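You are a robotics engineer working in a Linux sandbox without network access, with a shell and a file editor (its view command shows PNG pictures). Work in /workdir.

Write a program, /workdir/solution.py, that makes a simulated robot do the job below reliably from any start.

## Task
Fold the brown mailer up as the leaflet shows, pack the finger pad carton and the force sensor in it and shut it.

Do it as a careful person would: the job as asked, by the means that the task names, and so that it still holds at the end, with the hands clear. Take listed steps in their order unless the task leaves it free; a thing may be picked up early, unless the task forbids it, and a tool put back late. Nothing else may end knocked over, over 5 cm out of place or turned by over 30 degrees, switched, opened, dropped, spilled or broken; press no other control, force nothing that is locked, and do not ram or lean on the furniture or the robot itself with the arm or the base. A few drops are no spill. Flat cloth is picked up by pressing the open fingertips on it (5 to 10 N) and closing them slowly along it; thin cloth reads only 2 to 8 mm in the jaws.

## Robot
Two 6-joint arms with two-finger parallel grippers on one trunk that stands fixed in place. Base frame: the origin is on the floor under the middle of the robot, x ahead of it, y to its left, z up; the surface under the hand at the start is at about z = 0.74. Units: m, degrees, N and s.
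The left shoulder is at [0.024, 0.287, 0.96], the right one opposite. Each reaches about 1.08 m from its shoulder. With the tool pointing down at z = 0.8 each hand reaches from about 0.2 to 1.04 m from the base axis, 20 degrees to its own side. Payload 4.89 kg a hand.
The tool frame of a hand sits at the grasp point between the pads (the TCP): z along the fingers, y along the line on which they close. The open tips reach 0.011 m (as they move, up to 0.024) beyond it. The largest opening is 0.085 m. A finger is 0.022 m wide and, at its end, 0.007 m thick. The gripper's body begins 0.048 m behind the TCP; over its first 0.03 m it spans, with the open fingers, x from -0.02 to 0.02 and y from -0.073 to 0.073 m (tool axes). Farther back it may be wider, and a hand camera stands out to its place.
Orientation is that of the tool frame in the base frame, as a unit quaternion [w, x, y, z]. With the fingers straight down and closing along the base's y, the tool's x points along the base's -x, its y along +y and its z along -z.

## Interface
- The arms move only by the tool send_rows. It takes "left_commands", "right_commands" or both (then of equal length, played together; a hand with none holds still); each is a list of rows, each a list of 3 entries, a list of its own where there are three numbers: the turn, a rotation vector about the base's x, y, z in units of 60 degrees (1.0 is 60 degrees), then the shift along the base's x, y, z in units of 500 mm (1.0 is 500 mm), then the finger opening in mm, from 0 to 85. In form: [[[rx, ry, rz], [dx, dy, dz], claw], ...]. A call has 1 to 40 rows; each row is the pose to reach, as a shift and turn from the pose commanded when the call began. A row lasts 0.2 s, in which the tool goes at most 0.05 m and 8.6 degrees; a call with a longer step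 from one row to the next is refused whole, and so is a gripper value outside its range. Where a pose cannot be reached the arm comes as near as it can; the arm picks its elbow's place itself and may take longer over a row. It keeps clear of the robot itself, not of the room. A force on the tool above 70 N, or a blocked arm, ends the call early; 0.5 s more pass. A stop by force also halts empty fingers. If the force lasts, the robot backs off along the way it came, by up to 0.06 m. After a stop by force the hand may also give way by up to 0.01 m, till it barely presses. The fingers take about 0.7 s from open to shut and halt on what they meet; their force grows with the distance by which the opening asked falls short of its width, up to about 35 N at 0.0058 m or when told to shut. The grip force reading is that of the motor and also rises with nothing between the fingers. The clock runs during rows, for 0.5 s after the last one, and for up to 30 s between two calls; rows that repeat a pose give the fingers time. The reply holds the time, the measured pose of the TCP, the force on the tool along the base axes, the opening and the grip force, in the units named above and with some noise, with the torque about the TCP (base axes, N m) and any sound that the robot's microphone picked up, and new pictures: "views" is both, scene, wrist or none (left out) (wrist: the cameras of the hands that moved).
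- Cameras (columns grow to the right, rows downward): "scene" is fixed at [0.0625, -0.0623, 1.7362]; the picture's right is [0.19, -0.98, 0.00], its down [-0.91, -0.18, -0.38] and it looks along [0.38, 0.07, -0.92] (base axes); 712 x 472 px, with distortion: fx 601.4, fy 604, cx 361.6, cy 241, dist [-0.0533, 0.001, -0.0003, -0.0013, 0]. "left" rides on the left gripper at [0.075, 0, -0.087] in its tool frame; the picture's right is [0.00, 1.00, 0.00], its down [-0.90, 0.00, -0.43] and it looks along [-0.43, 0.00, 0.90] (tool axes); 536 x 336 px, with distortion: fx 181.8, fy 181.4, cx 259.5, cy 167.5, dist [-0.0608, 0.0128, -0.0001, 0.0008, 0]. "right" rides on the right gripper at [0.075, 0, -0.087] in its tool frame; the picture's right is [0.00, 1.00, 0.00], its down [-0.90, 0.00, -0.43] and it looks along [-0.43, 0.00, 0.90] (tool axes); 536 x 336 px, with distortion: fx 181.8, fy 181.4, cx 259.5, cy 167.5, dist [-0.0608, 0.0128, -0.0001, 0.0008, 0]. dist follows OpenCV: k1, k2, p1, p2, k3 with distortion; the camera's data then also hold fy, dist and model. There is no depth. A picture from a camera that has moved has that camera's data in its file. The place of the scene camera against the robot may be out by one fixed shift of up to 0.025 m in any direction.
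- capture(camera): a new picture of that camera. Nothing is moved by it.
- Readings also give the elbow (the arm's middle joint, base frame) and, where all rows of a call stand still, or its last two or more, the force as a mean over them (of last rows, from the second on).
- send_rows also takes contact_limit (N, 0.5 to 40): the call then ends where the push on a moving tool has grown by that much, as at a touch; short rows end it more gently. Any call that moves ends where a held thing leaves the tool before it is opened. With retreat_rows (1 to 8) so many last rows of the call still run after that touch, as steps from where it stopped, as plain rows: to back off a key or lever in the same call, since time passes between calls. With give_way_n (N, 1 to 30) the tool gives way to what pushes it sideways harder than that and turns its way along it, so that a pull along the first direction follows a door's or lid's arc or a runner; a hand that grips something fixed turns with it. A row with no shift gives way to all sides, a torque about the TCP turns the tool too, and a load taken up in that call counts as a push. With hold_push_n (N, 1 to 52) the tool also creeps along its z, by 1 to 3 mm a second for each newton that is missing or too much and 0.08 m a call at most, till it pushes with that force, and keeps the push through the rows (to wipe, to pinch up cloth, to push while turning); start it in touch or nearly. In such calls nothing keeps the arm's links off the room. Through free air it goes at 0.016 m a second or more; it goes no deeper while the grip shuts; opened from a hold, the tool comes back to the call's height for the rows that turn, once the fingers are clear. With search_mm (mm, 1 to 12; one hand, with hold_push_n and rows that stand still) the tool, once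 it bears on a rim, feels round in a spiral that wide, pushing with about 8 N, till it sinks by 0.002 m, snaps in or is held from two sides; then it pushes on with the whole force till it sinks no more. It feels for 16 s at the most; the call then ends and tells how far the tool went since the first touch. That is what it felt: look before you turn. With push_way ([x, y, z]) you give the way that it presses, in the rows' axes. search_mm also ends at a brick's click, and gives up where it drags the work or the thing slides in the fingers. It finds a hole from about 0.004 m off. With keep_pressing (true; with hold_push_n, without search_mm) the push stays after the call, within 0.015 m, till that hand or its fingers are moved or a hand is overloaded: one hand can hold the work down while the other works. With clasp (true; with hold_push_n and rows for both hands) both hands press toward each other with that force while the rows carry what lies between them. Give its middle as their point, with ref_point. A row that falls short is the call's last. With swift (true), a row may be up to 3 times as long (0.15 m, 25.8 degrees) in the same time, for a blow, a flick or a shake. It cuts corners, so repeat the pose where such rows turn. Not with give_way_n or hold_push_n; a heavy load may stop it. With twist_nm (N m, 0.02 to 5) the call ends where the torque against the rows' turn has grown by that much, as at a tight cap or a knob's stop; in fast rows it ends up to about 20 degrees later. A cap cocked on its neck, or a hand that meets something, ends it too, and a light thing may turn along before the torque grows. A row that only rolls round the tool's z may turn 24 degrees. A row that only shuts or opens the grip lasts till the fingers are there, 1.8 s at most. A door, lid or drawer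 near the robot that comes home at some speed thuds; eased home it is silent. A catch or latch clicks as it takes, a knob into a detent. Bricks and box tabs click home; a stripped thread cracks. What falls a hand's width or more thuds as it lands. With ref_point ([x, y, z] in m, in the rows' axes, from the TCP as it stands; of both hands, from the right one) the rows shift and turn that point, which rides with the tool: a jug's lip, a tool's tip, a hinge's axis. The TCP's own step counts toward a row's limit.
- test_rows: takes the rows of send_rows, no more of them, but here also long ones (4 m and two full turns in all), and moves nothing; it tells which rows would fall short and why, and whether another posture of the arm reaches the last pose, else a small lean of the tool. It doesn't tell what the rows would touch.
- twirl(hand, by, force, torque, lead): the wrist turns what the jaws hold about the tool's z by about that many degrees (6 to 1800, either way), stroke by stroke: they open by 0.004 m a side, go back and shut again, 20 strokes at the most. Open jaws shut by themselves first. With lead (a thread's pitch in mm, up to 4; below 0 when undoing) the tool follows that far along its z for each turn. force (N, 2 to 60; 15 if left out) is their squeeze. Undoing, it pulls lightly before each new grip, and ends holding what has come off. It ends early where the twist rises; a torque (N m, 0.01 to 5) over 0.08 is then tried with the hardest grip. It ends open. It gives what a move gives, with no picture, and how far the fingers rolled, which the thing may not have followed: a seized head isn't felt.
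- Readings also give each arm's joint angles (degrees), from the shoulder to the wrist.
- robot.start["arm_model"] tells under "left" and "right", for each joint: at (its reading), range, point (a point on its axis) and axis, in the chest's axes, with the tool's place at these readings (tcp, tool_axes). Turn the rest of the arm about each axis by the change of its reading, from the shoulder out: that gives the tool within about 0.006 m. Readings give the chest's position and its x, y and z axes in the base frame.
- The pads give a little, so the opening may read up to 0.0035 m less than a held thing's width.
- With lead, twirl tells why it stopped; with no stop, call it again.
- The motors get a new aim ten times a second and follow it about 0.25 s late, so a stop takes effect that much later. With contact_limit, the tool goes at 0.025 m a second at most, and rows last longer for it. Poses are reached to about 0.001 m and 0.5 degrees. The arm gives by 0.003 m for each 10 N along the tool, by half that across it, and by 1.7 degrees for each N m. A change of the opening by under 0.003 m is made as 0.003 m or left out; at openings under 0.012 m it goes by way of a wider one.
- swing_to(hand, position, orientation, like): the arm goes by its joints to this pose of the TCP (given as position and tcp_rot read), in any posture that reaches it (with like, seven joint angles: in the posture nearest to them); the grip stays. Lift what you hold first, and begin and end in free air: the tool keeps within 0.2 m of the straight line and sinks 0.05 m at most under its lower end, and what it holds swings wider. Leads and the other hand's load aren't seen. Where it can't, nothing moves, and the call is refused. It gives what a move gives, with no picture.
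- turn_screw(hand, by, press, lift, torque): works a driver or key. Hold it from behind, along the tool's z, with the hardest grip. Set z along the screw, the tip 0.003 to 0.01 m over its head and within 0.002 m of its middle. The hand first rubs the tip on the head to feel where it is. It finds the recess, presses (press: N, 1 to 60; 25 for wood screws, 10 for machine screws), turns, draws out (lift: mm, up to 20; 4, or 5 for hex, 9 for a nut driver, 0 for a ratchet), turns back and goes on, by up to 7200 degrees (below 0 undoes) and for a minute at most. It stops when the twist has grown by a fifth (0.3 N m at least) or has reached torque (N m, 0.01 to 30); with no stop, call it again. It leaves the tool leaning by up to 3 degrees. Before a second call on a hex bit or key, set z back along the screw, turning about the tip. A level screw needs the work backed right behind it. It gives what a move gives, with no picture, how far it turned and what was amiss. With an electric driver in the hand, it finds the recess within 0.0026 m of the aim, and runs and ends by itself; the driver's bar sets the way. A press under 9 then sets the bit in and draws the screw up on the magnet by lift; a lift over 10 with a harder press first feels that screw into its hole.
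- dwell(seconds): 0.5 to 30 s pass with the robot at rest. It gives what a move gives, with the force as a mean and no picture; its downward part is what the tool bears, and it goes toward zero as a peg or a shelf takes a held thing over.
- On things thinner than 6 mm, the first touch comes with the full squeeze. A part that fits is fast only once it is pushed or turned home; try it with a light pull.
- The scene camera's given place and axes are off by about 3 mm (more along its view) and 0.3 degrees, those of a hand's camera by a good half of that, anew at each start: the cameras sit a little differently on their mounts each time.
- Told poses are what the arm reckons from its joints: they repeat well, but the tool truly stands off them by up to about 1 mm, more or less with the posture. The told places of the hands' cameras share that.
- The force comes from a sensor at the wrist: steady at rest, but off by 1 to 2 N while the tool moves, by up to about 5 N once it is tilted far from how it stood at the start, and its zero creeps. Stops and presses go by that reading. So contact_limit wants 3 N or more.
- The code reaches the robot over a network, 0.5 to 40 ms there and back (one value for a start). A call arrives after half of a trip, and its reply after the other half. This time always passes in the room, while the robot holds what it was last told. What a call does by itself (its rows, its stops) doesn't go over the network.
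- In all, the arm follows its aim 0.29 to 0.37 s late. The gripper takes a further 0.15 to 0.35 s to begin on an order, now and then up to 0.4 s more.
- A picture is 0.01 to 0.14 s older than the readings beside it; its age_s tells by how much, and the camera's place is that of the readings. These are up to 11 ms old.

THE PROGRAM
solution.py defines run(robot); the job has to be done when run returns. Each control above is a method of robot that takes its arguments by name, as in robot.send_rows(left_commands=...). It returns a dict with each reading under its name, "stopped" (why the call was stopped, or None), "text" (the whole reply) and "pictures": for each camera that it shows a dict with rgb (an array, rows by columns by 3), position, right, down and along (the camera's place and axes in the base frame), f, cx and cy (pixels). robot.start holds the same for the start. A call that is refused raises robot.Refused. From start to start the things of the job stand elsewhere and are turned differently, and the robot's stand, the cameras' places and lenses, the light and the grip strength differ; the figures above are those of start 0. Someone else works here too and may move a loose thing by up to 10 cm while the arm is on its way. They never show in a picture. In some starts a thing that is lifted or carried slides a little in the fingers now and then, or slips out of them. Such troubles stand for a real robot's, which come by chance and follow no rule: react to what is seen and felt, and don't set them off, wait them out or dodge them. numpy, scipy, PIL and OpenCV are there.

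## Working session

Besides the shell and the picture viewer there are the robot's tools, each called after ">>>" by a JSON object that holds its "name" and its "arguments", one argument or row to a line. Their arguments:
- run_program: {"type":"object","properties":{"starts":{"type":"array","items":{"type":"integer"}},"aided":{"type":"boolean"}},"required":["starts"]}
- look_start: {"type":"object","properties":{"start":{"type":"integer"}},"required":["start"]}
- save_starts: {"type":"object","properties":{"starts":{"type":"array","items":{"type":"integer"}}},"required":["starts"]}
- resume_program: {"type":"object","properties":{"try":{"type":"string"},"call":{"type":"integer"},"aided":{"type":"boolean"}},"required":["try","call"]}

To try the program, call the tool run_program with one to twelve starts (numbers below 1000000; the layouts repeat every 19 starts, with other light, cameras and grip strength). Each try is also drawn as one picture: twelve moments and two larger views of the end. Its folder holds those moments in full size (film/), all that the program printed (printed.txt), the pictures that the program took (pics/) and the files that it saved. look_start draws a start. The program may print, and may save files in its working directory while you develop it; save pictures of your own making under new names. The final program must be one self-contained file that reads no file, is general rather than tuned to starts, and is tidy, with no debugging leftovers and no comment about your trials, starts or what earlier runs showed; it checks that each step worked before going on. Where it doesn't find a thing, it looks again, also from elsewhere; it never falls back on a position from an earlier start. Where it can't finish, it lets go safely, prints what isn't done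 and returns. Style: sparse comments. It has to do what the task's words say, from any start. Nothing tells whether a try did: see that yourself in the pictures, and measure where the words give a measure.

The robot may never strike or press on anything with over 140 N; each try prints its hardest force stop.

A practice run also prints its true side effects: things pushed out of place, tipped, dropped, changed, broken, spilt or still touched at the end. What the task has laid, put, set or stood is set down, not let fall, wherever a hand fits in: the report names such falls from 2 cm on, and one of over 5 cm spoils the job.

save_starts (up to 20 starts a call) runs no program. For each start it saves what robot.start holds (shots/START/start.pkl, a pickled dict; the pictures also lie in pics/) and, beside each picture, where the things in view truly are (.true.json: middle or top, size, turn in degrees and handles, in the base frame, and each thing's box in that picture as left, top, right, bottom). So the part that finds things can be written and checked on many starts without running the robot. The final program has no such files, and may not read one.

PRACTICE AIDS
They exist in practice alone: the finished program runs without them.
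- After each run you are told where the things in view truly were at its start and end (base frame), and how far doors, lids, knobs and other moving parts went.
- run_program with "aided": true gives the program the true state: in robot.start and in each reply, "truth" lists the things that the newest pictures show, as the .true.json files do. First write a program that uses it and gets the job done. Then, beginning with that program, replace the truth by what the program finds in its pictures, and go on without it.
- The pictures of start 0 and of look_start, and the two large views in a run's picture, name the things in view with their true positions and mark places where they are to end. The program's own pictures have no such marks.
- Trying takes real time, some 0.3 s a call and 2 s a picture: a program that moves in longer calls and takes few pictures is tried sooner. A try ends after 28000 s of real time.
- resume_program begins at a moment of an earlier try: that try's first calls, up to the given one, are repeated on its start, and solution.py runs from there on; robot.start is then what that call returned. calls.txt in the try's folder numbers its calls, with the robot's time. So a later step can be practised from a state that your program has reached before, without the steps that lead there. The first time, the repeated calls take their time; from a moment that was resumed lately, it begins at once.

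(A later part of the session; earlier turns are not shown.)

```bash
cd /workdir && cat src/a_head.py src/b_model.py src/c_see.py src/e_arms.py src/f_job.py src/h_run.py
```

```text
"""Folds the brown mailer, packs the carton and the force sensor, and shuts the lid.

Lengths are in mm and angles in degrees. The mailer's frame has X along its long
side, Y toward its lid and z up from the table.
"""
import re
from collections import namedtuple
from contextlib import suppress
from functools import partial

import cv2
import numpy as np
from scipy.spatial import cKDTree
from scipy.spatial.transform import Rotation

TABLE = 740.
X, Y, Z = np.eye(3)
HANDS = ('left', 'right')
SIDE = {'left': -1, 'right': 1}
OTHER = {'left': 'right', 'right': 'left'}


class Stuck(Exception):
    """A step could not be done."""


class Slipped(Stuck):
    """What a hand gripped has left it."""


def vec(*values):
    return np.array(values, float)


def sin(a):
    return np.sin(np.radians(a))


def cos(a):
    return np.cos(np.radians(a))


def wrap(a, period=360):
    return (a + period / 2) % period - period / 2


def spin(vector):
    return cv2.Rodrigues(np.radians(np.asarray(vector, float)))[0]


def turn(axis, a):
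    return spin(np.asarray(axis, float) * a / np.linalg.norm(axis))


def rotvec(R):
    return np.degrees(Rotation.from_matrix(R).as_rotvec())


# ---------------------------------------------------------------- the mailer

HALF_CARD = 1.5
WALL_Y = 46.4
WALL_X = 93.3
LID_Z = 64.4
LID_DEPTH = 89.8


def make_panels():
    """name -> (parent, point on the crease, axis of the crease, outline when flat)"""
    def rect(x0, x1, y0, y1):
        return np.array([(x0, y0), (x1, y0), (x1, y1), (x0, y1)])

    ear = np.array([(89.7, 49), (129, 49), (132.8, 53), (132.8, 92), (106, 107.2), (89.7, 107.2)])
    wing = np.array([(82, 111), (95, 113.5), (110, 122), (125, 137), (136.3, 150), (136.3, 173), (82, 192.5)])
    tuck = np.array([(-78, 199.1), (78, 199.1), (78, 236), (71.5, 249.5), (58, 255.5),
                     (-58, 255.5), (-71.5, 249.5), (-78, 236)])
    inner = np.array([(163.1, -43.8), (224.2, -40.9), (224.2, 40.9), (163.1, 43.8)])
    panels = {
        'base': (None, None, None, rect(-WALL_X, WALL_X, -WALL_Y, WALL_Y)),
        'front wall': ('base', -WALL_Y * Y, -X, rect(-90, 90, -109.6, -WALL_Y)),
        'back wall': ('base', WALL_Y * Y, X, rect(-90, 90, WALL_Y, 109.3)),
        'lid': ('back wall', 109.3 * Y, X, rect(-82.5, 82.5, 109.3, 199.1)),
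        'tuck': ('lid', 199.1 * Y, X, tuck),
    }
    for side, g in SIDE.items():
        for name, parent, x, outline in (
                ('front ear', 'front wall', 89.7, ear * (1, -1)),
                ('back ear', 'back wall', 89.7, ear),
                ('wing', 'lid', 82, wing),
                ('outer wall', 'base', WALL_X, rect(WALL_X, 156.3, -48, 48)),
                ('wall top', side + ' outer wall', 156.3, rect(156.3, 163.1, -44, 44)),
                ('inner wall', side + ' wall top', 163.1, inner)):
            panels[f'{side} {name}'] = (parent, g * x * X, -g * Y, outline * (g, 1))
    return panels


def along_outline(outline, spacing):
    """Points along a polygon, with the direction of the edge at each."""
    points, ways = [], []
    for a, b in zip(outline, np.roll(outline, -1, 0)):
        length = np.linalg.norm(b - a)
        n = max(1, int(length / spacing))
        points += [(*(a + (b - a) * (k + .5) / n), 0) for k in range(n)]
        ways += [(*((b - a) / length), 0)] * n
    return np.array(points), np.array(ways)


PANELS = make_panels()
RIMS = {name: along_outline(panel[3], 5) for name, panel in PANELS.items()}
SLABS = {name: np.array([(x, y, z) for x, y in panel[3] for z in (-HALF_CARD, HALF_CARD)])
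         for name, panel in PANELS.items()}
RIM_POINTS, RIM_WAYS = (np.vstack(part) for part in zip(*RIMS.values()))
RIM_PANEL = np.concatenate([[k] * len(rim[0]) for k, rim in enumerate(RIMS.values())])


def place_panels(shape):
    """Axes and origin of each panel; shape holds x, y, yaw and the angles of the creases."""
    placed = {'base': (turn(Z, shape['yaw']), vec(shape['x'], shape['y'], TABLE + HALF_CARD))}
    for name, (parent, pivot, axis, _) in PANELS.items():
        if parent:
            R, t = placed[parent]
            fold = spin(axis * shape.get(name, 0))
            placed[name] = (R @ fold, t + R @ (pivot - fold @ pivot))
    return placed


def to_world(placed, panel, points):
    """World places of points given on the flat blank, each on the panel with that index."""
    R, t = (np.array(part) for part in zip(*placed.values()))
    return np.einsum('nij,nj->ni', R[panel], points) + t[panel]


def footprint(x, y, yaw):
    return RIM_POINTS[:, :2] @ turn(Z, yaw)[:2, :2].T + (x, y)


# ---------------------------------------------------------------- seeing

class View:
    """An undistorted picture, white-balanced on the table, and its camera.

    fix is the camera's mounting error (a turn and a shift in its own axes), shared by all its views.
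    """

    def __init__(self, picture, fix):
        self.fix = fix
        self.told_axes = Rotation.from_matrix([picture[k] for k in ('right', 'down', 'along')]).as_matrix()
        self.told_eye = vec(*picture['position']) * 1000
        self.focal = vec(picture['f'], picture.get('fy', picture['f']))
        self.centre = vec(picture['cx'], picture['cy']) - .5
        K = np.array([[self.focal[0], 0, self.centre[0]], [0, self.focal[1], self.centre[1]], [0, 0, 1]])
        rgb = np.asarray(picture['rgb'])[..., :3].astype(np.float32)
        palest = rgb.min(2)
        white = np.median(rgb[palest >= np.percentile(palest, 70)], 0)
        grid = cv2.initUndistortRectifyMap(K, vec(*picture.get('dist', [0] * 5)), None, K,
                                           rgb.shape[1::-1], cv2.CV_32FC1)
        self.rgb = np.maximum(cv2.remap(rgb / np.maximum(white, 1), *grid, cv2.INTER_CUBIC), 0)
        r, g, b = np.moveaxis(cv2.GaussianBlur(self.rgb, (0, 0), .7) + .03, 2, 0)
        warmth = np.log(r / b)
        self.brown = np.clip(warmth / .36, 0, 1) * (r > .14)
        self.pale = ((np.abs(warmth) < .2) & (g > .5)).astype(np.float32)
        self.vote = (self.brown > .6) - self.pale
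        self.blue = np.ascontiguousarray(self.rgb[..., 2])

    def camera(self):
        return spin(self.fix[:3]) @ self.told_axes, self.told_eye + self.fix[3:] @ self.told_axes

    def project(self, points):
        axes, eye = self.camera()
        p = (points - eye) @ axes.T
        return p[..., :2] / np.maximum(p[..., 2:], 5) * self.focal + self.centre

    def shows(self, pixels, margin=6):
        return ((pixels > margin) & (pixels < vec(*self.blue.shape[::-1]) - margin)).all(-1)

    def plan(self, image, corner, size, z, step):
        """The image on a level plane at z over the table: rows go along x, columns along y."""
        x, y = np.meshgrid(*(c + step * np.arange(int(n / step)) for c, n in zip(corner, size)), indexing='ij')
        return sample(image, self.project(np.stack([x, y, np.full_like(x, TABLE + z)], -1)))

    def cover(self, placed):
        mask = np.zeros(self.blue.shape, np.uint8)
        for name, (R, t) in placed.items():
            corners = np.clip(self.project(SLABS[name] @ R.T + t), -4000, 4000)
            cv2.fillConvexPoly(mask, cv2.convexHull(np.round(corners * 8).astype(np.int32)), 1, shift=3)
        return mask

    def outline(self, placed, reach):
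        """Matches the mailer's expected outline with card-to-table edges within reach pixels.

        Gives the panel, the point on it, the edge's normal and the pixel of each match,
        and how many points of the outline should have been seen.
        """
        faces = [self.project(to_world(placed, RIM_PANEL, RIM_POINTS + z * Z)) for z in (HALF_CARD, -HALF_CARD)]
        way = self.project(to_world(placed, RIM_PANEL, RIM_POINTS + RIM_WAYS + HALF_CARD * Z)) - faces[0]
        normal = way[:, ::-1] * (1, -1) / (np.linalg.norm(way, axis=1, keepdims=True) + 1e-9)
        mask = self.cover(placed).astype(np.float32)
        middle = (faces[0] + faces[1]) / 2
        sides = sample(mask, middle[:, None] + normal[:, None] * vec(-5, -3, 3, 5)[:, None]) @ vec(1, 1, -1, -1)
        normal *= np.where(sides < 0, -1, 1)[:, None]
        upper = ((faces[0] - faces[1]) * normal).sum(1) > 0
        pixel = np.where(upper[:, None], *faces)
        around = sample(mask, pixel[:, None] + normal[:, None] * vec(-1.5, 1.5, 3)[:, None])
        k = np.nonzero(self.shows(pixel) & (around[:, 0] > .9) & (around[:, 1:].max(1) < .3))[0]
        if not len(k):
            return k, RIM_POINTS[k], normal[k], pixel[k], 0
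        pixel, normal = pixel[k], normal[k]

        def profile(image, offsets):
            return sample(image, pixel[:, None] + normal[:, None] * offsets[..., None])

        d = np.arange(-reach, reach + .1, .5)
        inside = np.maximum(profile(self.brown, d - 2), profile(self.brown, d - 4))
        outside = profile(self.pale, d + 3)
        rise = profile(self.blue, d + .75) - profile(self.blue, d - .75)
        score = rise * (inside > .6) * (outside > .5) / (1 + (d / reach) ** 2)
        best = score.argmax(1)
        near = d[best][:, None] + vec(-.5, 0, .5)
        a, b, c = (profile(self.blue, near + .75) - profile(self.blue, near - .75)).T
        found = (score.max(1) > .04) & (b >= a) & (b >= c)
        offset = d[best] + .25 * (a - c) / np.minimum(a - 2 * b + c, -1e-6)
        points = RIM_POINTS[k] + np.where(upper[k], HALF_CARD, -HALF_CARD)[:, None] * Z
        plain = (profile(self.vote, vec(-3, 3)) != 0).all(1)
        return (RIM_PANEL[k][found], points[found], normal[found], (pixel + normal * offset[:, None])[found],
                int((plain | found).sum()))


def sample(image, pixels):
    return cv2.remap(image, np.clip(pixels, -9, 9999).astype(np.float32), None, cv2.INTER_LINEAR)


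def fit(views, shape, free, cameras=(), reaches=(12, 8, 5, 3, 2, 2)):
    """Fits the outline in all views.

    free maps entries of shape to how far they may be expected to differ; cameras pairs a fix, which is
    changed in place, with the same for its six entries. Gives the shape, the share of the outline
    that agrees with it, and the doubt left in each free entry.
    """
    shape = dict(shape)
    slots = [(shape, key, shape.setdefault(key, 0), spread) for key, spread in free.items()]
    slots += [(fix, k, 0, spread[k]) for fix, spread in cameras for k in range(6)]
    spread = vec(*(slot[3] for slot in slots))
    for reach in reaches:
        matches = [view.outline(place_panels(shape), reach) for view in views]

        def misses():
            placed = place_panels(shape)
            return np.concatenate([((view.project(to_world(placed, panel, points)) - pixel) * normal).sum(1)
                                   for view, (panel, points, normal, pixel, _) in zip(views, matches)])

        miss = misses()
        slopes = []
        for holder, key, _, _ in slots:
            holder[key] += .01
            slopes.append((misses() - miss) / .01)
            holder[key] -= .01
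        J = np.array(slopes).T
        drift = vec(*(holder[key] - start for holder, key, start, _ in slots))
        step = np.zeros(len(slots))
        for scale in np.geomspace(reach / 2, max(.4, reach / 8), 6):
            weight = 1 / (1 + ((miss + J @ step) / scale) ** 2) ** 2
            H = J.T @ (J * weight[:, None]) + np.diag(spread ** -2.)
            step = -np.linalg.solve(H, J.T @ (weight * miss) + drift / spread ** 2)
        for (holder, key, _, _), change in zip(slots, step):
            holder[key] += change
    agree = (np.abs(miss + J @ step) < 1).sum() / max(40, sum(match[4] for match in matches))
    return shape, agree, dict(zip(free, np.sqrt(np.diag(np.linalg.inv(H)))))


def overlap(views, shape):
    """Card less table, in pixels, under the mailer's expected image."""
    placed = place_panels(shape)
    return sum(cv2.mean(view.vote * view.cover(placed))[0] * view.vote.size for view in views)


def scan(views, shape, key, values):
    """The shape with the value of key that overlaps the card best."""
    return max(({**shape, key: float(value)} for value in values), key=lambda trial: overlap(views, trial))


def find_blank(views):
    """Searches the whole table for the flat blank; gives its shape and how well it matches."""
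    corner, size, step = vec(-100, -850), (1300, 1700), 6
    votes = np.clip(sum(view.plan(view.vote, corner, size, 3, step) for view in views), -1, 1)
    half = 46
    best = (-1, None)
    for yaw in range(-180, 180, 5):
        mask = np.zeros((2 * half + 1,) * 2, np.uint8)
        for panel in PANELS.values():
            cells = panel[3] @ turn(Z, yaw)[:2, :2].T / step + half
            cv2.fillPoly(mask, [np.round(cells[:, ::-1] * 8).astype(np.int32)], 1, shift=3)
        template = 2. * mask - cv2.dilate(mask, np.ones((7, 7), np.uint8))
        score = cv2.matchTemplate(votes, template.astype(np.float32), cv2.TM_CCORR) / np.abs(template).sum()
        _, top, _, (column, row) = cv2.minMaxLoc(score)
        if top > best[0]:
            x, y = corner + (vec(row, column) + half) * step
            best = (top, {'x': x, 'y': y, 'yaw': float(yaw)})
    return best[1], best[0]


def find_edge(view, shape):
    """x of the table's near edge: the last clear step from dark to pale before the mailer's middle."""
    corner, step = vec(130, shape['y'] - 450), 3
    size = (shape['x'] - 130, 900)
    level = np.log(view.plan(view.rgb[..., 1], corner, size, 0, step) + .05)
    rise = (level[4:] - level[:-4]) * view.plan(view.pale, corner, size, 0, step)[4:]
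    rise = np.clip(rise, 0, .3)
    columns = np.arange(rise.shape[1])
    best = (.06, None)
    for slope in np.arange(-.16, .17, .02):
        rows = np.arange(len(rise))[:, None] + np.round(slope * (columns + corner[1] / step)).astype(int)
        inside = (rows >= 0) & (rows < len(rise))
        score = (rise[np.clip(rows, 0, len(rise) - 1), columns] * inside).mean(1)
        if score.max() > best[0]:
            best = (score.max(), corner[0] + (score.argmax() + 2) * step)
    return best[1]


# ---------------------------------------------------------------- moving

Aim = namedtuple('Aim', 'point axes opening', defaults=(None, None, None))
STILL = Aim()
OPEN = 85


def tip_length(opening):
    """How far the fingertips reach beyond the TCP."""
    return float(np.interp(opening, [0, 20, 40, 60, 73, 85], [24, 24.1, 22.4, 18.8, 15.2, 10.8]))


def tip_reach(R, way):
    """How far the shut fingertips stand out from their middle along way."""
    return 11 * abs(R[:, 0] @ way) + 7 * abs(R[:, 1] @ way)


def tool(lean=0, toward=(0, 1), camera=(0, -1)):
    """Fingers down with the camera on one side, then the wrist leant toward a level direction."""
    side = vec(*camera, 0) / np.hypot(*camera)
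    return turn(np.cross(Z, (*toward, 0)), lean) @ np.column_stack([side, np.cross(-Z, side), -Z])


def lean_and_twist(R):
    """Splits tool axes so that blending them never swings the camera round the far side of the wrist."""
    axis = np.cross(-Z, R[:, 2])
    lean = axis / max(np.linalg.norm(axis), 1e-9) * np.degrees(np.arctan2(np.linalg.norm(axis), -R[2, 2]))
< truncated lines 346-532 >
...     return [View(self.robot.capture(camera=camera)['pictures'][camera], self.fixes[camera])
                for camera in cameras or self.fixes]

    def lookout(self, hand, x, y, height, camera=(-1, 0), lean=0):
        """A pose to look from, in the base frame."""
        return Aim(vec(x, y, TABLE + height), tool(lean, (0, -SIDE[hand]), camera), OPEN)

    def vantages(self):
        """Stays put at first, then takes the hands to one pair of lookouts after another."""
        yield
        for x, spread in ((400, 450), (550, 300), (380, 200)):
            self.arms.move({hand: [self.lookout(hand, x, -g * spread, 300), STILL] for hand, g in SIDE.items()})
            yield

    def survey(self):
        """Finds the blank, the table's edge and the items, and calibrates the cameras on the blank."""
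        for _ in self.vantages():
            shape, match = find_blank(self.views())
            if match > .5 and self.calibrate(shape):
                return
        raise Stuck('the flat mailer was not found')

    def calibrate(self, shape):
        x, y = footprint(shape['x'], shape['y'], shape['yaw']).mean(0)
        x, views = np.clip(x, 400, 540), []
        for spread, height, side in ((210, 150, (0, 1)), (140, 150, (0, -1)), (330, 260, (-1, 0))):
            self.arms.move({hand: [self.lookout(hand, x, y - g * spread, height, (side[0], g * side[1]),
                                                20 * abs(side[0])), STILL] for hand, g in SIDE.items()})
            views += self.views(*HANDS)
        views += self.views('scene')
        errors = [(fix, SCENE_CAMERA_ERROR if camera == 'scene' else HAND_CAMERA_ERROR)
                  for camera, fix in self.fixes.items()]
        for fix in self.fixes.values():
            fix[:] = 0
        anywhere = {'x': 30, 'y': 30, 'yaw': 5}
        shape = fit(views[:-1], find_blank(views[:-1])[0], anywhere, reaches=(20, 12, 8, 5))[0]
        shape, agree, _ = fit(views, shape, anywhere, errors, reaches=(20, 12, 8, 5, 3, 2, 2))
        edges = [edge for edge in (find_edge(view, shape) for view in views[-3:]) if edge]
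        if agree < .55 or not edges:
            return False
        self.shape, self.edge = shape, float(np.median(edges))
        self.free_table = np.max([view.plan(view.pale, (0, -800), (900, 1600), 0, 10) for view in views], 0)
        for name in ITEMS:
            self.seek(name, views)
        return True

    def seek(self, name, views=None):
        """Searches the whole table for an item, from further places if need be."""
        for _ in self.vantages():
            pose, clear = ITEMS[name].find(views or self.views(), vec(self.edge - 10, -700), (540, 1400))
            if clear > 1.2:
                self.items[name] = pose
                return
            views = None
        raise Stuck(f'the {name} was not found')

    def look(self, *cameras, folded=None):
        """Updates the mailer's place and its loose creases; folded maps creases to the angles they may have."""
        views = self.views(*cameras)
        free = {'x': 15, 'y': 15, 'yaw': 5, **self.loose}
        shape = self.shape
        for wide in (False, True):
            for key, span in (('x', 120), ('y', 120), ('yaw', 45)) * 3 * wide:
                shape = scan(views, shape, key, shape[key] + np.linspace(-span, span, 31))
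            for crease, angles in (folded or {}).items():
                shape = scan(views, shape, crease, angles)
                free[crease] = 10
            found, agree, doubt = fit(views, shape, free)
            if agree > (.42 if wide else .5) and max(doubt['x'], doubt['y']) < 1.5:
                self.shape = found
                return views
        if cameras:
            return self.look(folded=folded)
        raise Stuck('the mailer was not seen where it should be')

    def goal(self):
        """x, y and yaw of the mailer's place for the work."""
        return vec(max(420, self.edge + 100), 0, -90)

    def stray(self):
        x, y, yaw = vec(*(self.shape[key] for key in ('x', 'y', 'yaw'))) - self.goal()
        return vec(x, y, wrap(yaw))

    def is_near_goal(self, *slack):
        return bool(self.shape) and (np.abs(self.stray()) < slack).all()

    def rest(self, *hands):
        """Takes hands out of the way, to where they see the mailer."""
        def spot(hand):
            if self.is_near_goal(60, 120, 30):
                return self.at(tool(25, (SIDE[hand], 0)), vec(SIDE[hand] * 240, -10, 175))
            return self.lookout(hand, 430, -SIDE[hand] * 400, 280, lean=25)

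        self.arms.move({hand: [spot(hand), STILL] for hand in hands or HANDS})
        for hand in hands or HANDS:
            self.arms.sync(hand, 1.5)


class Handler(Station):
    """Moves the items and the flat blank about the table."""

    def hand_for(self, name):
        leftmost = max(self.items, key=lambda other: self.items[other][1])
        return 'left' if name == leftmost else 'right'

    # Items

    def place_of(self, name):
        return self.local(vec(*self.items[name][:2], TABLE))[:2]

    def is_in_box(self, name):
        return (np.abs(self.place_of(name)) < (WALL_X, WALL_Y)).all()

    def is_by_box(self, name):
        return self.angle('left inner wall') and (np.abs(self.place_of(name)) < (175, 90)).all()

    def grasp(self, name, hand):
        """Tool axes and width of the grip: the carton by its ends, but leaning away where the arm is cramped."""
        x, y, yaw = self.items[name]
        width = ITEMS[name].width
        if not is_cramped(x, y):
            return turn(Z, wrap(yaw + 90, 180) - 90 if width > ITEM_DEPTH else -90) @ tool(8, (0, -1)), width
        away = np.degrees(np.arctan2(y + SIDE[hand] * ARM_Y, x)) - 90
        if width > ITEM_DEPTH:
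            width = width if abs(wrap(yaw - away, 180)) < 45 else ITEM_DEPTH
            away += wrap(yaw - away, 90)
        return turn(Z, away) @ tool(-25, (0, -1)), width

    def pick(self, name, hand):
        """Grips an item on the table; gives a function for the aim that holds it at a place and height."""
        height = 110
        for _ in range(8):
            if self.is_by_box(name):
                raise Stuck(f'the {name} lies too near the box to be gripped')
            R, width = self.grasp(name, hand)
            place, opening = self.items[name][:2], min(width + 25, OPEN)

            def holding(place, height, opening=None):
                low = 11 * abs(R[2, 0]) - 1.5
                return Aim(vec(*place, TABLE + height + low) - R[:, 2] * tip_length(width), R, opening)

            self.arms.go(hand, holding(place, height, opening), STILL)
            seen, clear = ITEMS[name].find(self.views(hand), place - 130, (260, 260))
            if clear < 1.2:
                self.arms.lift(hand, 260)
                self.seek(name)
                height = 110
                continue
            self.items[name], planned = seen, R
            R, seen_width = self.grasp(name, hand)
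            moved = np.linalg.norm(seen[:2] - place) > 12 or np.linalg.norm(rotvec(R @ planned.T)) > 20
            if moved or seen_width != width:
                continue
            if height > 40:
                height = 40
                continue
            self.arms.go(hand, holding(seen[:2], 26))
            if not self.arms.touch(hand, holding(seen[:2], 5), force=6):
                if self.arms.grip(hand, width - 8, width - 4.5, width + 2.5):
                    return holding
                self.arms.go(hand, Aim(opening=opening))
            self.arms.lift(hand, 110)
            height = 110
        raise Stuck(f'the {name} could not be picked up')

    def keep_out(self):
        """Points that the blank and the hands at work on it pass over."""
        path = self.drag_path()
        grips = [(g * x, y) for g in (-1, 1) for x in (GRIP_X, 235) for y in (-55, 55)]
        work = [(g * x, y) for g in (-1, 1) for x in (250, 290, 330) for y in (-30, 0, 30)]
        work += [(-x, y) for x in (100, 130, 160) for y in (200, 230, 260)]
        return np.vstack([footprint(*pose) for pose in path] +
                         [grips @ turn(Z, pose[2])[:2, :2].T + pose[:2] for pose in path] +
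                         [work @ turn(Z, path[-1][2])[:2, :2].T + path[-1][:2]])

    def put_aside(self, name, hand, holding):
        """Sets the gripped item down at the nearest clear spot on its hand's side."""
        place = self.items[name][:2]
        x, y = np.meshgrid(np.arange(0, 900, 10), np.arange(-800, 800, 10), indexing='ij')
        clear = cv2.erode(cv2.morphologyEx(self.free_table, cv2.MORPH_CLOSE, np.ones((3, 3))), np.ones((9, 9))) > .5
        usable = clear | (np.hypot(x - place[0], y - place[1]) < 90)
        usable &= (x > max(self.edge + 70, 405)) & (x < self.goal()[0] + 190) & (SIDE[hand] * y < 0)
        spots = np.column_stack([x[usable], y[usable]])
        others = [pose[:2] for other, pose in self.items.items() if other != name]
        spots = spots[(gap(spots, self.keep_out()) > ITEMS[name].width * .6 + 35) & (gap(spots, others) > 130)]
        if not len(spots):
            raise Stuck(f'there is no room to put the {name} aside')
        spot = spots[gap(spots, [place]).argmin()]
        opening = min(self.arms.opening(hand) + 20, OPEN)
        with suppress(Slipped):
            self.arms.go(hand, holding(place, 18), holding(spot, 18), step=20)
            self.arms.touch(hand, holding(spot, 4))
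        self.arms.go(hand, Aim(opening=opening), STILL)
        self.arms.lift(hand, 130)
        self.items[name], clear = ITEMS[name].find(self.views(hand), self.arms.tip(hand)[:2] - 130, (260, 260))
        self.arms.lift(hand, 230)
        if clear < 1.2:
            self.seek(name)

    # Laying the blank square in front of the robot

    def drag_path(self):
        """Poses of the blank on its way to the goal; it leaves the leaflet's side first."""
        return [self.goal() + self.stray() * (max(0, 1 - t / .35), 1 - t, 1 - t) for t in np.linspace(0, 1, 21)]

    def clear_the_way(self):
        for _ in range(10):
            in_the_way = [name for name, pose in self.items.items()
                          if gap([pose[:2]], self.keep_out())[0] < ITEMS[name].width * .6 + 15]
            if not in_the_way:
                return
            name, hand = in_the_way[0], self.hand_for(in_the_way[0])
            self.put_aside(name, hand, self.pick(name, hand))
        raise Stuck('the items stay in the way of the blank')

    def pinch(self, hand):
        """Takes the end of an inner wall by its side edges; tells whether it is held.

        One finger comes down beside the wall and pushes it, so that the other is sure to clear it.
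        """
        g = SIDE[hand]
        upright = tool(camera=(-g, 0))

        def finger_at(y, z, roll=4.5, x=GRIP_X + 9):
            R = turn(X, -roll) @ upright
            return self.at(R, vec(g * x, y, z) - turn(X, -roll) @ Y * OPEN / 2, OPEN)

        for height in (130, 45):
            before = self.world(g * GRIP_X * X)
            self.arms.go(hand, finger_at(46, height), STILL)
            self.look(hand, 'scene')
            if np.linalg.norm(self.world(g * GRIP_X * X) - before) > 20:
                return False
        self.arms.go(hand, finger_at(46, 22), step=15)
        if self.arms.touch(hand, finger_at(46, 6), force=5):
            return False
        floor = 0
        if self.arms.touch(hand, finger_at(46, -3), step=2):
            floor = self.local(self.arms.tip(hand))[2] - sin(4.5) * OPEN / 2
        if floor > 2.4:
            return False
        z = floor + 1
        self.arms.go(hand, finger_at(46, z), finger_at(39.5, z), finger_at(39.2, z, 0), finger_at(38.5, z, 0), STILL,
                     finger_at(39.5, z, 0), finger_at(39.5, z, 0, GRIP_X), STILL, step=2, swing=1.5)
        return self.arms.grip(hand, 78, 81.5, 84.5)

    def held_aim(self, hand, pose, height=0):
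        """Where the hand has to be for the blank in it to lie at pose."""
        point, axes, _ = self.arms.aim[hand]
        return Aim(vec(*pose[:2], TABLE + height) + turn(Z, pose[2]) @ self.local(point),
                   turn(Z, pose[2] - self.shape['yaw']) @ axes)

    def lay_out(self):
        """Drags the blank to the goal; the left hand ends holding it by the left inner wall."""
        for _ in range(15):
            self.clear_the_way()
            askew = self.stray()[2] > 30 or is_cramped(*self.world(-GRIP_X * X)[:2])
            hand = 'right' if askew else 'left'
            away = OTHER[hand]
            lookout = self.lookout(away, 430, -SIDE[away] * 470, 260, lean=25)
            self.arms.move({hand: [Aim(opening=OPEN)], away: [lookout]})
            if self.pinch(hand):
                self.look(hand, 'scene')
                self.drag(hand, self.drag_path())
                if 'left' in self.arms.gripped and self.is_near_goal(8, 15, 3):
                    return
            self.arms.go(hand, Aim(opening=OPEN), STILL)
            self.arms.lift(hand, 200)
        raise Stuck('the blank could not be laid square')

    def drag(self, hand, path):
        """Slides the gripped mailer through a list of poses, as far as the grip lasts."""
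        aims = [self.held_aim(hand, pose, 1) for pose in path]
        with suppress(Slipped):
            self.arms.go(hand, *aims, step=15, swing=3)
        reached = gap([aim.point for aim in aims], [self.arms.aim[hand].point]).argmin()
        self.shape.update(zip(('x', 'y', 'yaw'), path[reached]))
        self.look()


def is_cramped(x, y):
    """Close in front of a shoulder the arm cannot fold far enough to point straight down."""
    return np.hypot(x, abs(y) - ARM_Y) < 390


def gap(points, others):
    """The distance from each point to the nearest of the others."""
    return cKDTree(others).query(points)[0]


def run(robot):
    job = Job(robot)
    steps = [('find the mailer and the items', job.survey),
             ('fold the front wall', job.fold_front),
             ('fold the back wall', job.fold_back),
             *((f'fold the {side} ears', job.fold_ears, side) for side in ('left', 'right')),
             ('roll the right side wall', job.roll_side, 'right'),
             ('stand the back wall upright', job.stand_back),
             ('roll the left side wall', job.roll_side, 'left'),
             *((f'pack the {name}', job.pack, name) for name in ITEMS),
             ('fold the tuck flap', job.fold_tuck),
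             *((f'fold the {side} wing', job.fold_wing, side) for side in ('left', 'right')),
             ('shut the lid', job.shut_lid)]
    for k, (_, *step) in enumerate(steps):
        try:
            job.attempt(*step)
        except Stuck as trouble:
            with suppress(Stuck):
                job.let_go()
            print(f'Gave up: {trouble}. Not done: {", ".join(step[0] for step in steps[k:])}.')
            return
    print('The mailer is folded, packed and shut.')
```

View /workdir/runs/060_start102/film/06_410s.png

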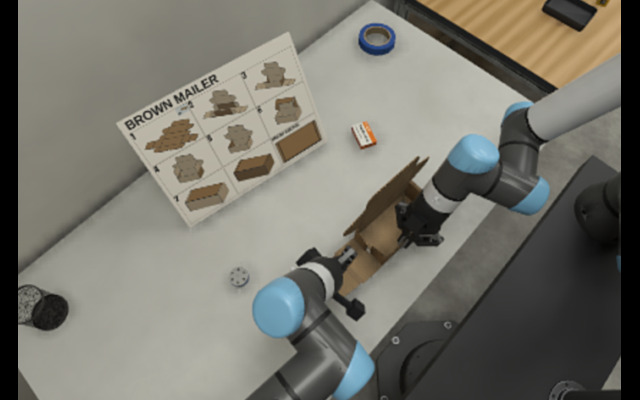

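```bash
cd /workdir && cat src/e_arms.py; sed -n 1,45p src/f_job.py
```

```text
# ---------------------------------------------------------------- moving

Aim = namedtuple('Aim', 'point axes opening', defaults=(None, None, None))
STILL = Aim()
OPEN = 85


def tip_length(opening):
    """How far the fingertips reach beyond the TCP."""
    return float(np.interp(opening, [0, 20, 40, 60, 73, 85], [24, 24.1, 22.4, 18.8, 15.2, 10.8]))


def tip_reach(R, way):
    """How far the shut fingertips stand out from their middle along way."""
    return 11 * abs(R[:, 0] @ way) + 7 * abs(R[:, 1] @ way)


def tool(lean=0, toward=(0, 1), camera=(0, -1)):
    """Fingers down with the camera on one side, then the wrist leant toward a level direction."""
    side = vec(*camera, 0) / np.hypot(*camera)
    return turn(np.cross(Z, (*toward, 0)), lean) @ np.column_stack([side, np.cross(-Z, side), -Z])


def lean_and_twist(R):
    """Splits tool axes so that blending them never swings the camera round the far side of the wrist."""
    axis = np.cross(-Z, R[:, 2])
    lean = axis / max(np.linalg.norm(axis), 1e-9) * np.degrees(np.arctan2(np.linalg.norm(axis), -R[2, 2]))
    side = spin(-lean) @ R[:, 0]
    return vec(lean[0], lean[1], np.degrees(np.arctan2(-side[1], -side[0])))


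def from_lean_and_twist(angles):
    return spin((*angles[:2], 0)) @ turn(Z, angles[2]) @ tool(camera=(-1, 0))


class Arms:
    """Moves the hands through lists of aims in the base frame; what an aim leaves out stays as it is."""

    def __init__(self, robot):
        self.robot = robot
        self.reply = robot.start
        self.aim = {hand: Aim(*self.pose(hand), min(self.opening(hand), OPEN)) for hand in HANDS}
        self.clicks = 0
        self.gripped = {}
        self.moved_last = ()

    def pose(self, hand):
        w, x, y, z = self.reply[hand + '_tcp_rot']
        return vec(*self.reply[hand + '_position']) * 1000, Rotation.from_quat([x, y, z, w]).as_matrix()

    def opening(self, hand):
        return self.reply[hand + '_opening'] * 1000

    def tip(self, hand):
        point, axes = self.pose(hand)
        return point + axes[:, 2] * tip_length(self.opening(hand))

    def wait(self, seconds):
        self.hear(self.robot.dwell(seconds=seconds))

    def hear(self, reply):
        self.reply = reply
        self.clicks += len(re.findall(r'heard:.*click', reply['text']))

    def sync(self, hand, slack=0):
        point, axes = self.pose(hand)
        if np.linalg.norm(point - self.aim[hand].point) >= slack:
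            self.aim[hand] = Aim(point, axes, self.aim[hand].opening)

    def rows(self, hand, path, step, swing):
        rows, last = [], self.aim[hand]
        for aim in path:
            aim = Aim(*(old if new is None else new for old, new in zip(last, aim)))
            a, b = lean_and_twist(last.axes), lean_and_twist(aim.axes)
            turned = np.linalg.norm((b - a)[:2]) + abs((b - a)[2])
            n = max(1, int(np.ceil(max(np.linalg.norm(aim.point - last.point) / step, turned / swing) - 1e-6)))
            rows += [Aim(last.point + (aim.point - last.point) * t, from_lean_and_twist(a + (b - a) * t), aim.opening)
                     for t in np.arange(1, n + 1) / n]
            last = aim
        return rows

    def send(self, rows, **options):
        commands = {
            hand + '_commands': [[(rotvec(row.axes @ self.aim[hand].axes.T) / 60).tolist(),
                                  ((row.point - self.aim[hand].point) / 500).tolist(),
                                  float(np.clip(row.opening, 0, OPEN))] for row in part]
            for hand, part in rows.items()}
        try:
            self.hear(self.robot.send_rows(views='none', **commands, **options))
        except self.robot.Refused as refusal:
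            raise Stuck(f'a move was refused: {refusal}') from None
        stop = self.reply['stopped'] or ('a pose was out of reach' if 'out of reach' in self.reply['text'] else None)
        named = re.search(r'row (\d+)', stop or '')
        count = len(next(iter(rows.values())))
        done = min(int(named.group(1)), count) if named else count
        for hand, part in rows.items():
            self.aim[hand] = part[done - 1]
            if stop or 'hold_push_n' in options:
                self.sync(hand)
        if stop and 'force' in stop:
            for hand in HANDS:
                self.sync(hand, 3)
        self.moved_last = tuple(rows)
        for hand, least in list(self.gripped.items()):
            if self.aim[hand].opening > least:
                del self.gripped[hand]
            elif self.opening(hand) < least:
                del self.gripped[hand]
                raise Slipped(f'the {hand} hand lost its grip')
        return stop, done

    def play(self, paths, step=40, swing=8, **options):
        """Gives why the move ended early, or None. Card that was only pushed may leave the fingers."""
        losses = 0
        while paths:
            rows = {hand: self.rows(hand, path, step, swing) for hand, path in paths.items()}
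            count = max(map(len, rows.values()))
            rows = {hand: part + part[-1:] * (count - len(part)) for hand, part in rows.items()}
            n = min([40, count] + [k for hand, part in rows.items() for k, row in enumerate(part)
                                   if np.linalg.norm(rotvec(row.axes @ self.aim[hand].axes.T)) > 165])
            stop, done = self.send({hand: part[:n] for hand, part in rows.items()}, **options)
            if stop:
                losses += 1
                if 'left the tool' not in stop or losses > 5:
                    return stop
                done -= 1
            paths = {hand: part[done:] for hand, part in rows.items() if part[done:]}
        return None

    def move(self, paths, **options):
        stop = self.play(paths, **options)
        if stop:
            raise Stuck(stop.split(';')[0])

    def go(self, hand, *path, **options):
        self.move({hand: path}, **options)

    def touch(self, hand, *path, force=3, **options):
        """Moves till the tool meets something; tells whether it did."""
        stop = self.play({hand: path}, contact_limit=force, **options)
        if stop and 'force' not in stop:
            raise Stuck(stop.split(';')[0])
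        return bool(stop)

    def grip(self, hand, opening, least, most):
        """Closes the fingers; tells whether they stopped on something, and from then on watches for a slip."""
        self.go(hand, Aim(opening=opening), STILL)
        if least < self.opening(hand) < most:
            self.gripped[hand] = least
        return hand in self.gripped

    def press(self, hand, force, seconds, **options):
        self.go(hand, *[STILL] * round(seconds / .2), hold_push_n=force, push_way=[0, 0, -1], **options)

    def lift(self, hand, height):
        """Straight up into free air, where the arm's pose tells again what it was last told."""
        point = self.aim[hand].point
        self.go(hand, Aim(vec(*point[:2], max(point[2] + 15, TABLE + height))), STILL)
        self.sync(hand)

    def withdraw(self, hand):
        """Sets down whatever the hand grips, lets go and backs out along the fingers."""
        if self.gripped.pop(hand, None):
            point = self.aim[hand].point
            self.play({hand: [Aim(point - Z * max(self.tip(hand)[2] - TABLE - 3, 0))]}, contact_limit=4)
        point, axes, opening = self.aim[hand]
        if point[2] < TABLE + 170:
            if self.opening(hand) > opening + 1.5:
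                self.play({hand: [Aim(opening=min(self.opening(hand) + 12, OPEN)), STILL, STILL]})
            self.play({hand: [Aim(point + 4 * Z), Aim(point + 4 * Z - 110 * axes[:, 2]), STILL]}, step=15)
            self.sync(hand)


# ---------------------------------------------------------------- the job

Item = namedtuple('Item', 'find width x lean')
ITEMS = {'force sensor': Item(find_sensor, 45, 46, 20), 'finger pad carton': Item(find_carton, 70, 34, 14)}
HAND_CAMERA_ERROR = [.3] * 3 + [2.5] * 3
SCENE_CAMERA_ERROR = [.5] * 3 + [20] * 3
GENTLE = {'contact_limit': 20}
GRIP_X = 219
ITEM_DEPTH = 45
ARM_Y = 410
TRIES = 6


class Station:
    """What is known of the table, the mailer and the items, and how it is kept up to date."""

    def __init__(self, robot):
        self.robot = robot
        self.arms = Arms(robot)
        self.fixes = {camera: np.zeros(6) for camera in ('scene', *HANDS)}
        self.shape = None
        self.edge = None
        self.free_table = None
        self.items = {}
        self.loose = {}

    def world(self, point):
        return vec(self.shape['x'], self.shape['y'], TABLE) + turn(Z, self.shape['yaw']) @ point

    def local(self, point):
        return turn(Z, -self.shape['yaw']) @ (point - self.world(np.zeros(3)))

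    def at(self, R, point, opening=0):
        """The aim that puts the middle of the fingertips at a point; R and point in the mailer's frame."""
        return Aim(self.world(point - R[:, 2] * tip_length(opening)), turn(Z, self.shape['yaw']) @ R, opening)

    def angle(self, crease):
        return (self.shape or {}).get(crease, 0)

    def views(self, *cameras):
        return [View(self.robot.capture(camera=camera)['pictures'][camera], self.fixes[camera])
                for camera in cameras or self.fixes]

    def lookout(self, hand, x, y, height, camera=(-1, 0), lean=0):
        """A pose to look from, in the base frame."""
```

```bash
cd /workdir && cat dev/log.py dev/mkres.py dev/lh.sh dev/sum.sh src/build.sh; cat runs/060_start100/printed.txt; ls runs/060_start100/film
```

```text
# ---- dev logging
import json as _json, time as _time, traceback as _tb
np.set_printoptions(precision=1, suppress=True, linewidth=200)
_PV = {'front wall': (0, -46.4), 'back wall': (0, 46.4), 'left outer wall': (-93.3, 0), 'right outer wall': (93.3, 0), 'lid': (0, 109.3), 'tuck flap': (0, 199.1), 'left wall top': (-156.3, 0), 'right wall top': (156.3, 0), 'left inner wall': (-163.1, 0), 'right inner wall': (163.1, 0)}
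def _short(k): return ''.join(w[0] for w in k.split())
def _true_pose(T):
    m = T['brown mailer']; P, Q = [(0, 0)], [m['centre'][:2]]
    for k, t in T.items():
        n = k.replace('brown mailer ', '')
        if n in _PV and t['pivot'][2] < .7435: P.append(_PV[n]); Q.append(t['pivot'][:2])
    P = np.array(P, float); Q = np.array(Q) * 1000; a, b = P - P.mean(0), Q - Q.mean(0)
    yaw = np.degrees(np.arctan2((a[:, 0] * b[:, 1] - a[:, 1] * b[:, 0]).sum(), (a * b).sum())) if len(P) > 1 else m['yaw']
    yaw = m['yaw'] + np.clip(wrap(yaw - m['yaw']), -.5, .5)
    return vec(*(Q.mean(0) - turn(Z, yaw)[:2, :2] @ P.mean(0)), yaw)
class _Spy:
    def __init__(s, robot):
        s.r = robot; s.start = robot.start; s.Refused = robot.Refused; s.n = 0; s.T = {}; s.t = 0; s.out = open('log.txt', 'w'); s.seen = set()
    def log(s, *a): s.out.write(f'[{s.n} {s.t:.0f}s] ' + ' '.join(map(str, a)) + '\n'); s.out.flush()
    def call(s, name, **k):
        s.n += 1; r = getattr(s.r, name)(**k); s.t = r.get('t', s.t)
        if name == 'capture':
            for t in r.get('truth', []): s.T[t['name']] = t
        else:
            s.T = {}
            import inspect
            fr = [f for f in inspect.stack() if isinstance(f.frame.f_locals.get('self'), Station) and f.function != '_w']
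            hs = [h for h in HANDS if h + '_commands' in k]; J = s.job
            s.log('   ', fr[0].function if fr else '', fr[0].lineno if fr else '', name[:1], len(k[hs[0] + '_commands']) if hs else '', *[f"{h[0]} {J.local(vec(*r[h + '_position']) * 1000 + Rotation.from_quat(np.roll(r[h + '_tcp_rot'], -1)).as_matrix()[:, 2] * tip_length(r[h + '_opening'] * 1000)) if J.shape else ''} o{r[h + '_opening'] * 1000:.1f} F{vec(*r[h + '_contact_force'])}" for h in HANDS],
                  (r['stopped'] or '')[:90], *[l[:160] for l in r['text'].split('\n') if l.startswith('heard') or 'out of reach' in l])
            key = re.sub(r'[\d.]+', '', r['stopped'] or '')
            if key not in s.seen: s.seen.add(key); s.log('TEXT', r['text'][:400].replace('\n', ' | '))
        return r
    def capture(s, **k): return s.call('capture', **k)
    def send_rows(s, **k): return s.call('send_rows', **k)
    def dwell(s, **k): return s.call('dwell', **k)
_FITS = []
_fit = fit
def fit(*a, **k):
    r = _fit(*a, **k); _FITS.append(r); return r
def _state(J):
    return dict(n=J.robot.n, shape=J.shape and {k: float(v) for k, v in J.shape.items()}, fixes={k: v.tolist() for k, v in J.fixes.items()}, edge=J.edge, items={k: v.tolist() for k, v in J.items.items()}, loose=J.loose, opening={h: float(a.opening) for h, a in J.arms.aim.items()}, aim={h: [a.point.tolist(), a.axes.tolist()] for h, a in J.arms.aim.items()})
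def _report(J, name):
    S = J.robot; T = S.T; sh = J.shape; txt = ''
    if sh:
        txt = f"{vec(sh['x'], sh['y'], sh['yaw'])} " + ' '.join(f'{_short(k)}={v:.1f}' for k, v in sh.items() if k not in ('x', 'y', 'yaw'))
        if _FITS: txt += f" agree {_FITS[-1][1]:.2f} doubt {vec(*_FITS[-1][2].values())} fits {len(_FITS)}"
        if 'brown mailer' in T:
            e = vec(sh['x'], sh['y'], sh['yaw']) - _true_pose(T); e[2] = wrap(e[2]); m = T['brown mailer']
            txt += f" | ERR {e} z{m['centre'][2] * 1000 - 741.5:.0f} t{m['tilt']} " + ' '.join(f"{_short(k[13:])}={t['now']}" for k, t in sorted(T.items()) if 'now' in t and abs(t['now']) > 1.5)
    _FITS.clear(); S.log(name, txt)
def _spy_on(name, after=None):
    cls = next(c for c in Job.__mro__ if name in c.__dict__); f = getattr(cls, name)
    def _w(J, *a, **k):
        S = J.robot; brief = ' '.join(x for x in a if isinstance(x, str))
        if name != 'look':
            S.log('>', name, brief); open('states.txt', 'a').write(_json.dumps(dict(step=f'{name} {brief}', **_state(J))) + '\n')
        try: r = f(J, *a, **k)
        except Stuck as e:
            _report(J, f'STUCK {name}: {e}'); print(f'[{S.n}] STUCK', name, brief, str(e)[:100]); raise
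        if name in ('look', 'calibrate'): _report(J, name + ' ' + brief)
        if after: after(J, r, *a)
        return r
    setattr(cls, name, _w)
def _items(J, r, *a):
    T = J.robot.T; J.robot.log('items', *[f"{_short(n)} {p} " + (f"err {p[:2] - vec(*T[n]['centre'][:2]) * 1000}" if n in T else '') for n, p in J.items.items()], 'edge', J.edge)
for _n in ('look', 'pinch', 'lay_out', 'pick', 'fold_front', 'fold_back', 'raise_back', 'fold_ears', 'fold_ear', 'roll_side', 'pack', 'fold_tuck', 'fold_wing', 'shut_lid', 'hold_front', 'stand_back', 'roll_again', 'latch', 'press_top', 'slide', 'put_in'):
    if hasattr(Job, _n): _spy_on(_n)
_isf = Job.is_folded
def _isf2(J, views, ear):
    J.robot.log('ear', ear, vec(*(overlap(views, {**J.shape, ear: a}) - overlap(views, {**J.shape, ear: 85}) for a in (20, 0))).round()); return _isf(J, views, ear)
Job.is_folded = _isf2
for _n in ('seek', 'put_aside'): _spy_on(_n, _items)
_spy_on('calibrate', lambda J, r, *a: J.robot.log('fixes', *[np.array2string(v, precision=2) for v in J.fixes.values()], r))
for _n, (_f, *_wd) in list(ITEMS.items()):
    def _g(views, corner, size, floor=0, _f=_f, _n=_n):
        p, c = _f(views, corner, size, floor); T = _SPY.T
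        _SPY.log('find', _short(_n), p, f'{c:.1f}', f"err {p[:2] - vec(*T[_n]['centre'][:2]) * 1000} yaw {T[_n]['yaw']} tilt {T[_n]['tilt']} z {T[_n]['centre'][2]}" if _n in T else ''); return p, c
    globals()[_f.__name__] = _g; ITEMS[_n] = Item(_g, *_wd)
_init = Station.__init__
def _new(J, robot):
    global _SPY
    _SPY = _Spy(robot); _SPY.job = J; _init(J, _SPY)
Station.__init__ = _new
def _restore(J, st):
    J.shape = st['shape']; J.edge = st['edge']; J.loose = st['loose']; J.items = {k: vec(*v) for k, v in st['items'].items()}; J.robot.n = st['n']
    J.free_table = np.ones((90, 160), np.float32)
    for k, v in st['fixes'].items(): J.fixes[k][:] = v
    for h, o in st['opening'].items(): J.arms.aim[h] = Aim(vec(*st['aim'][h][0]), np.array(st['aim'][h][1]), o)
"mkres.py run call body.py -> builds solution.py that restores the last state saved at or before call"
import sys, json, subprocess
run, call, body = sys.argv[1], int(sys.argv[2]), sys.argv[3]
st = [s for s in map(json.loads, open(f'/workdir/runs/{run}/states.txt')) if s['n'] <= call][-1]
exact = st['n'] == call; st['n'] = call; print(st['step'], exact)
open('/workdir/dev/_res.py', 'w').write(f"_ST = {st!r}\ndef _resume(robot, **opening):\n    J = Job(robot); _restore(J, _ST)\n    for h in HANDS:\n        if not {exact}: J.arms.aim[h] = Aim(*J.arms.pose(h), opening.get(h, 0 if J.arms.opening(h) < 5 else J.arms.opening(h)))\n    return J\n")
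subprocess.run(['/workdir/src/build.sh', 'dev/log.py', 'dev/_res.py', body])
#!/bin/bash
# lh.sh run_start from to [grep] : compact log
W=900 /workdir/dev/lg.sh "$@" | sed -E 's/look.*\| ERR/look ERR/; s/STOP ([0-9]+) .*(heard: [a-z]*)/STOP\1 \2/; s/STOP ([0-9]+) \(.*/STOP\1/; s/ [0-9]+s\]/]/; s/ s [0-9]+ l / l /; s/([0-9])\.[0-9]( |\])/\1\2/g' | cut -c1-${W:-190}
#!/bin/bash
# sum.sh RUN : last look + stucks of each start
for d in /workdir/runs/$1_start*; do echo "== $(basename $d) $(tail -1 $d/printed.txt | cut -c1-150)"; grep STUCK $d/log.txt | awk '!s[$1]++' | sed 's/ \[ *[-0-9].*//' | cut -c1-150 | head -${N:-8}; grep -E "^\[[0-9]+ [0-9]+s\] look" $d/log.txt | tail -1 | sed 's/^\(\[[0-9]* [0-9]*s\]\).*| ERR/\1 ERR/' | cut -c1-${W:-220}; done
#!/bin/bash
cd /workdir; cat src/[a-z]_*.py "$@" > solution.py; python3 -m py_compile solution.py && wc -l solution.py
The mailer is folded, packed and shut.
00_0s.png
01_107s.png
02_260s.png
03_492s.png
04_576s.png
05_643s.png
06_709s.png
07_819s.png
08_916s.png
09_951s.png
10_1033s.png
11_1123s.png
```

```bash
cd /workdir && src/build.sh dev/log.py
```

```text
1528 solution.py
```

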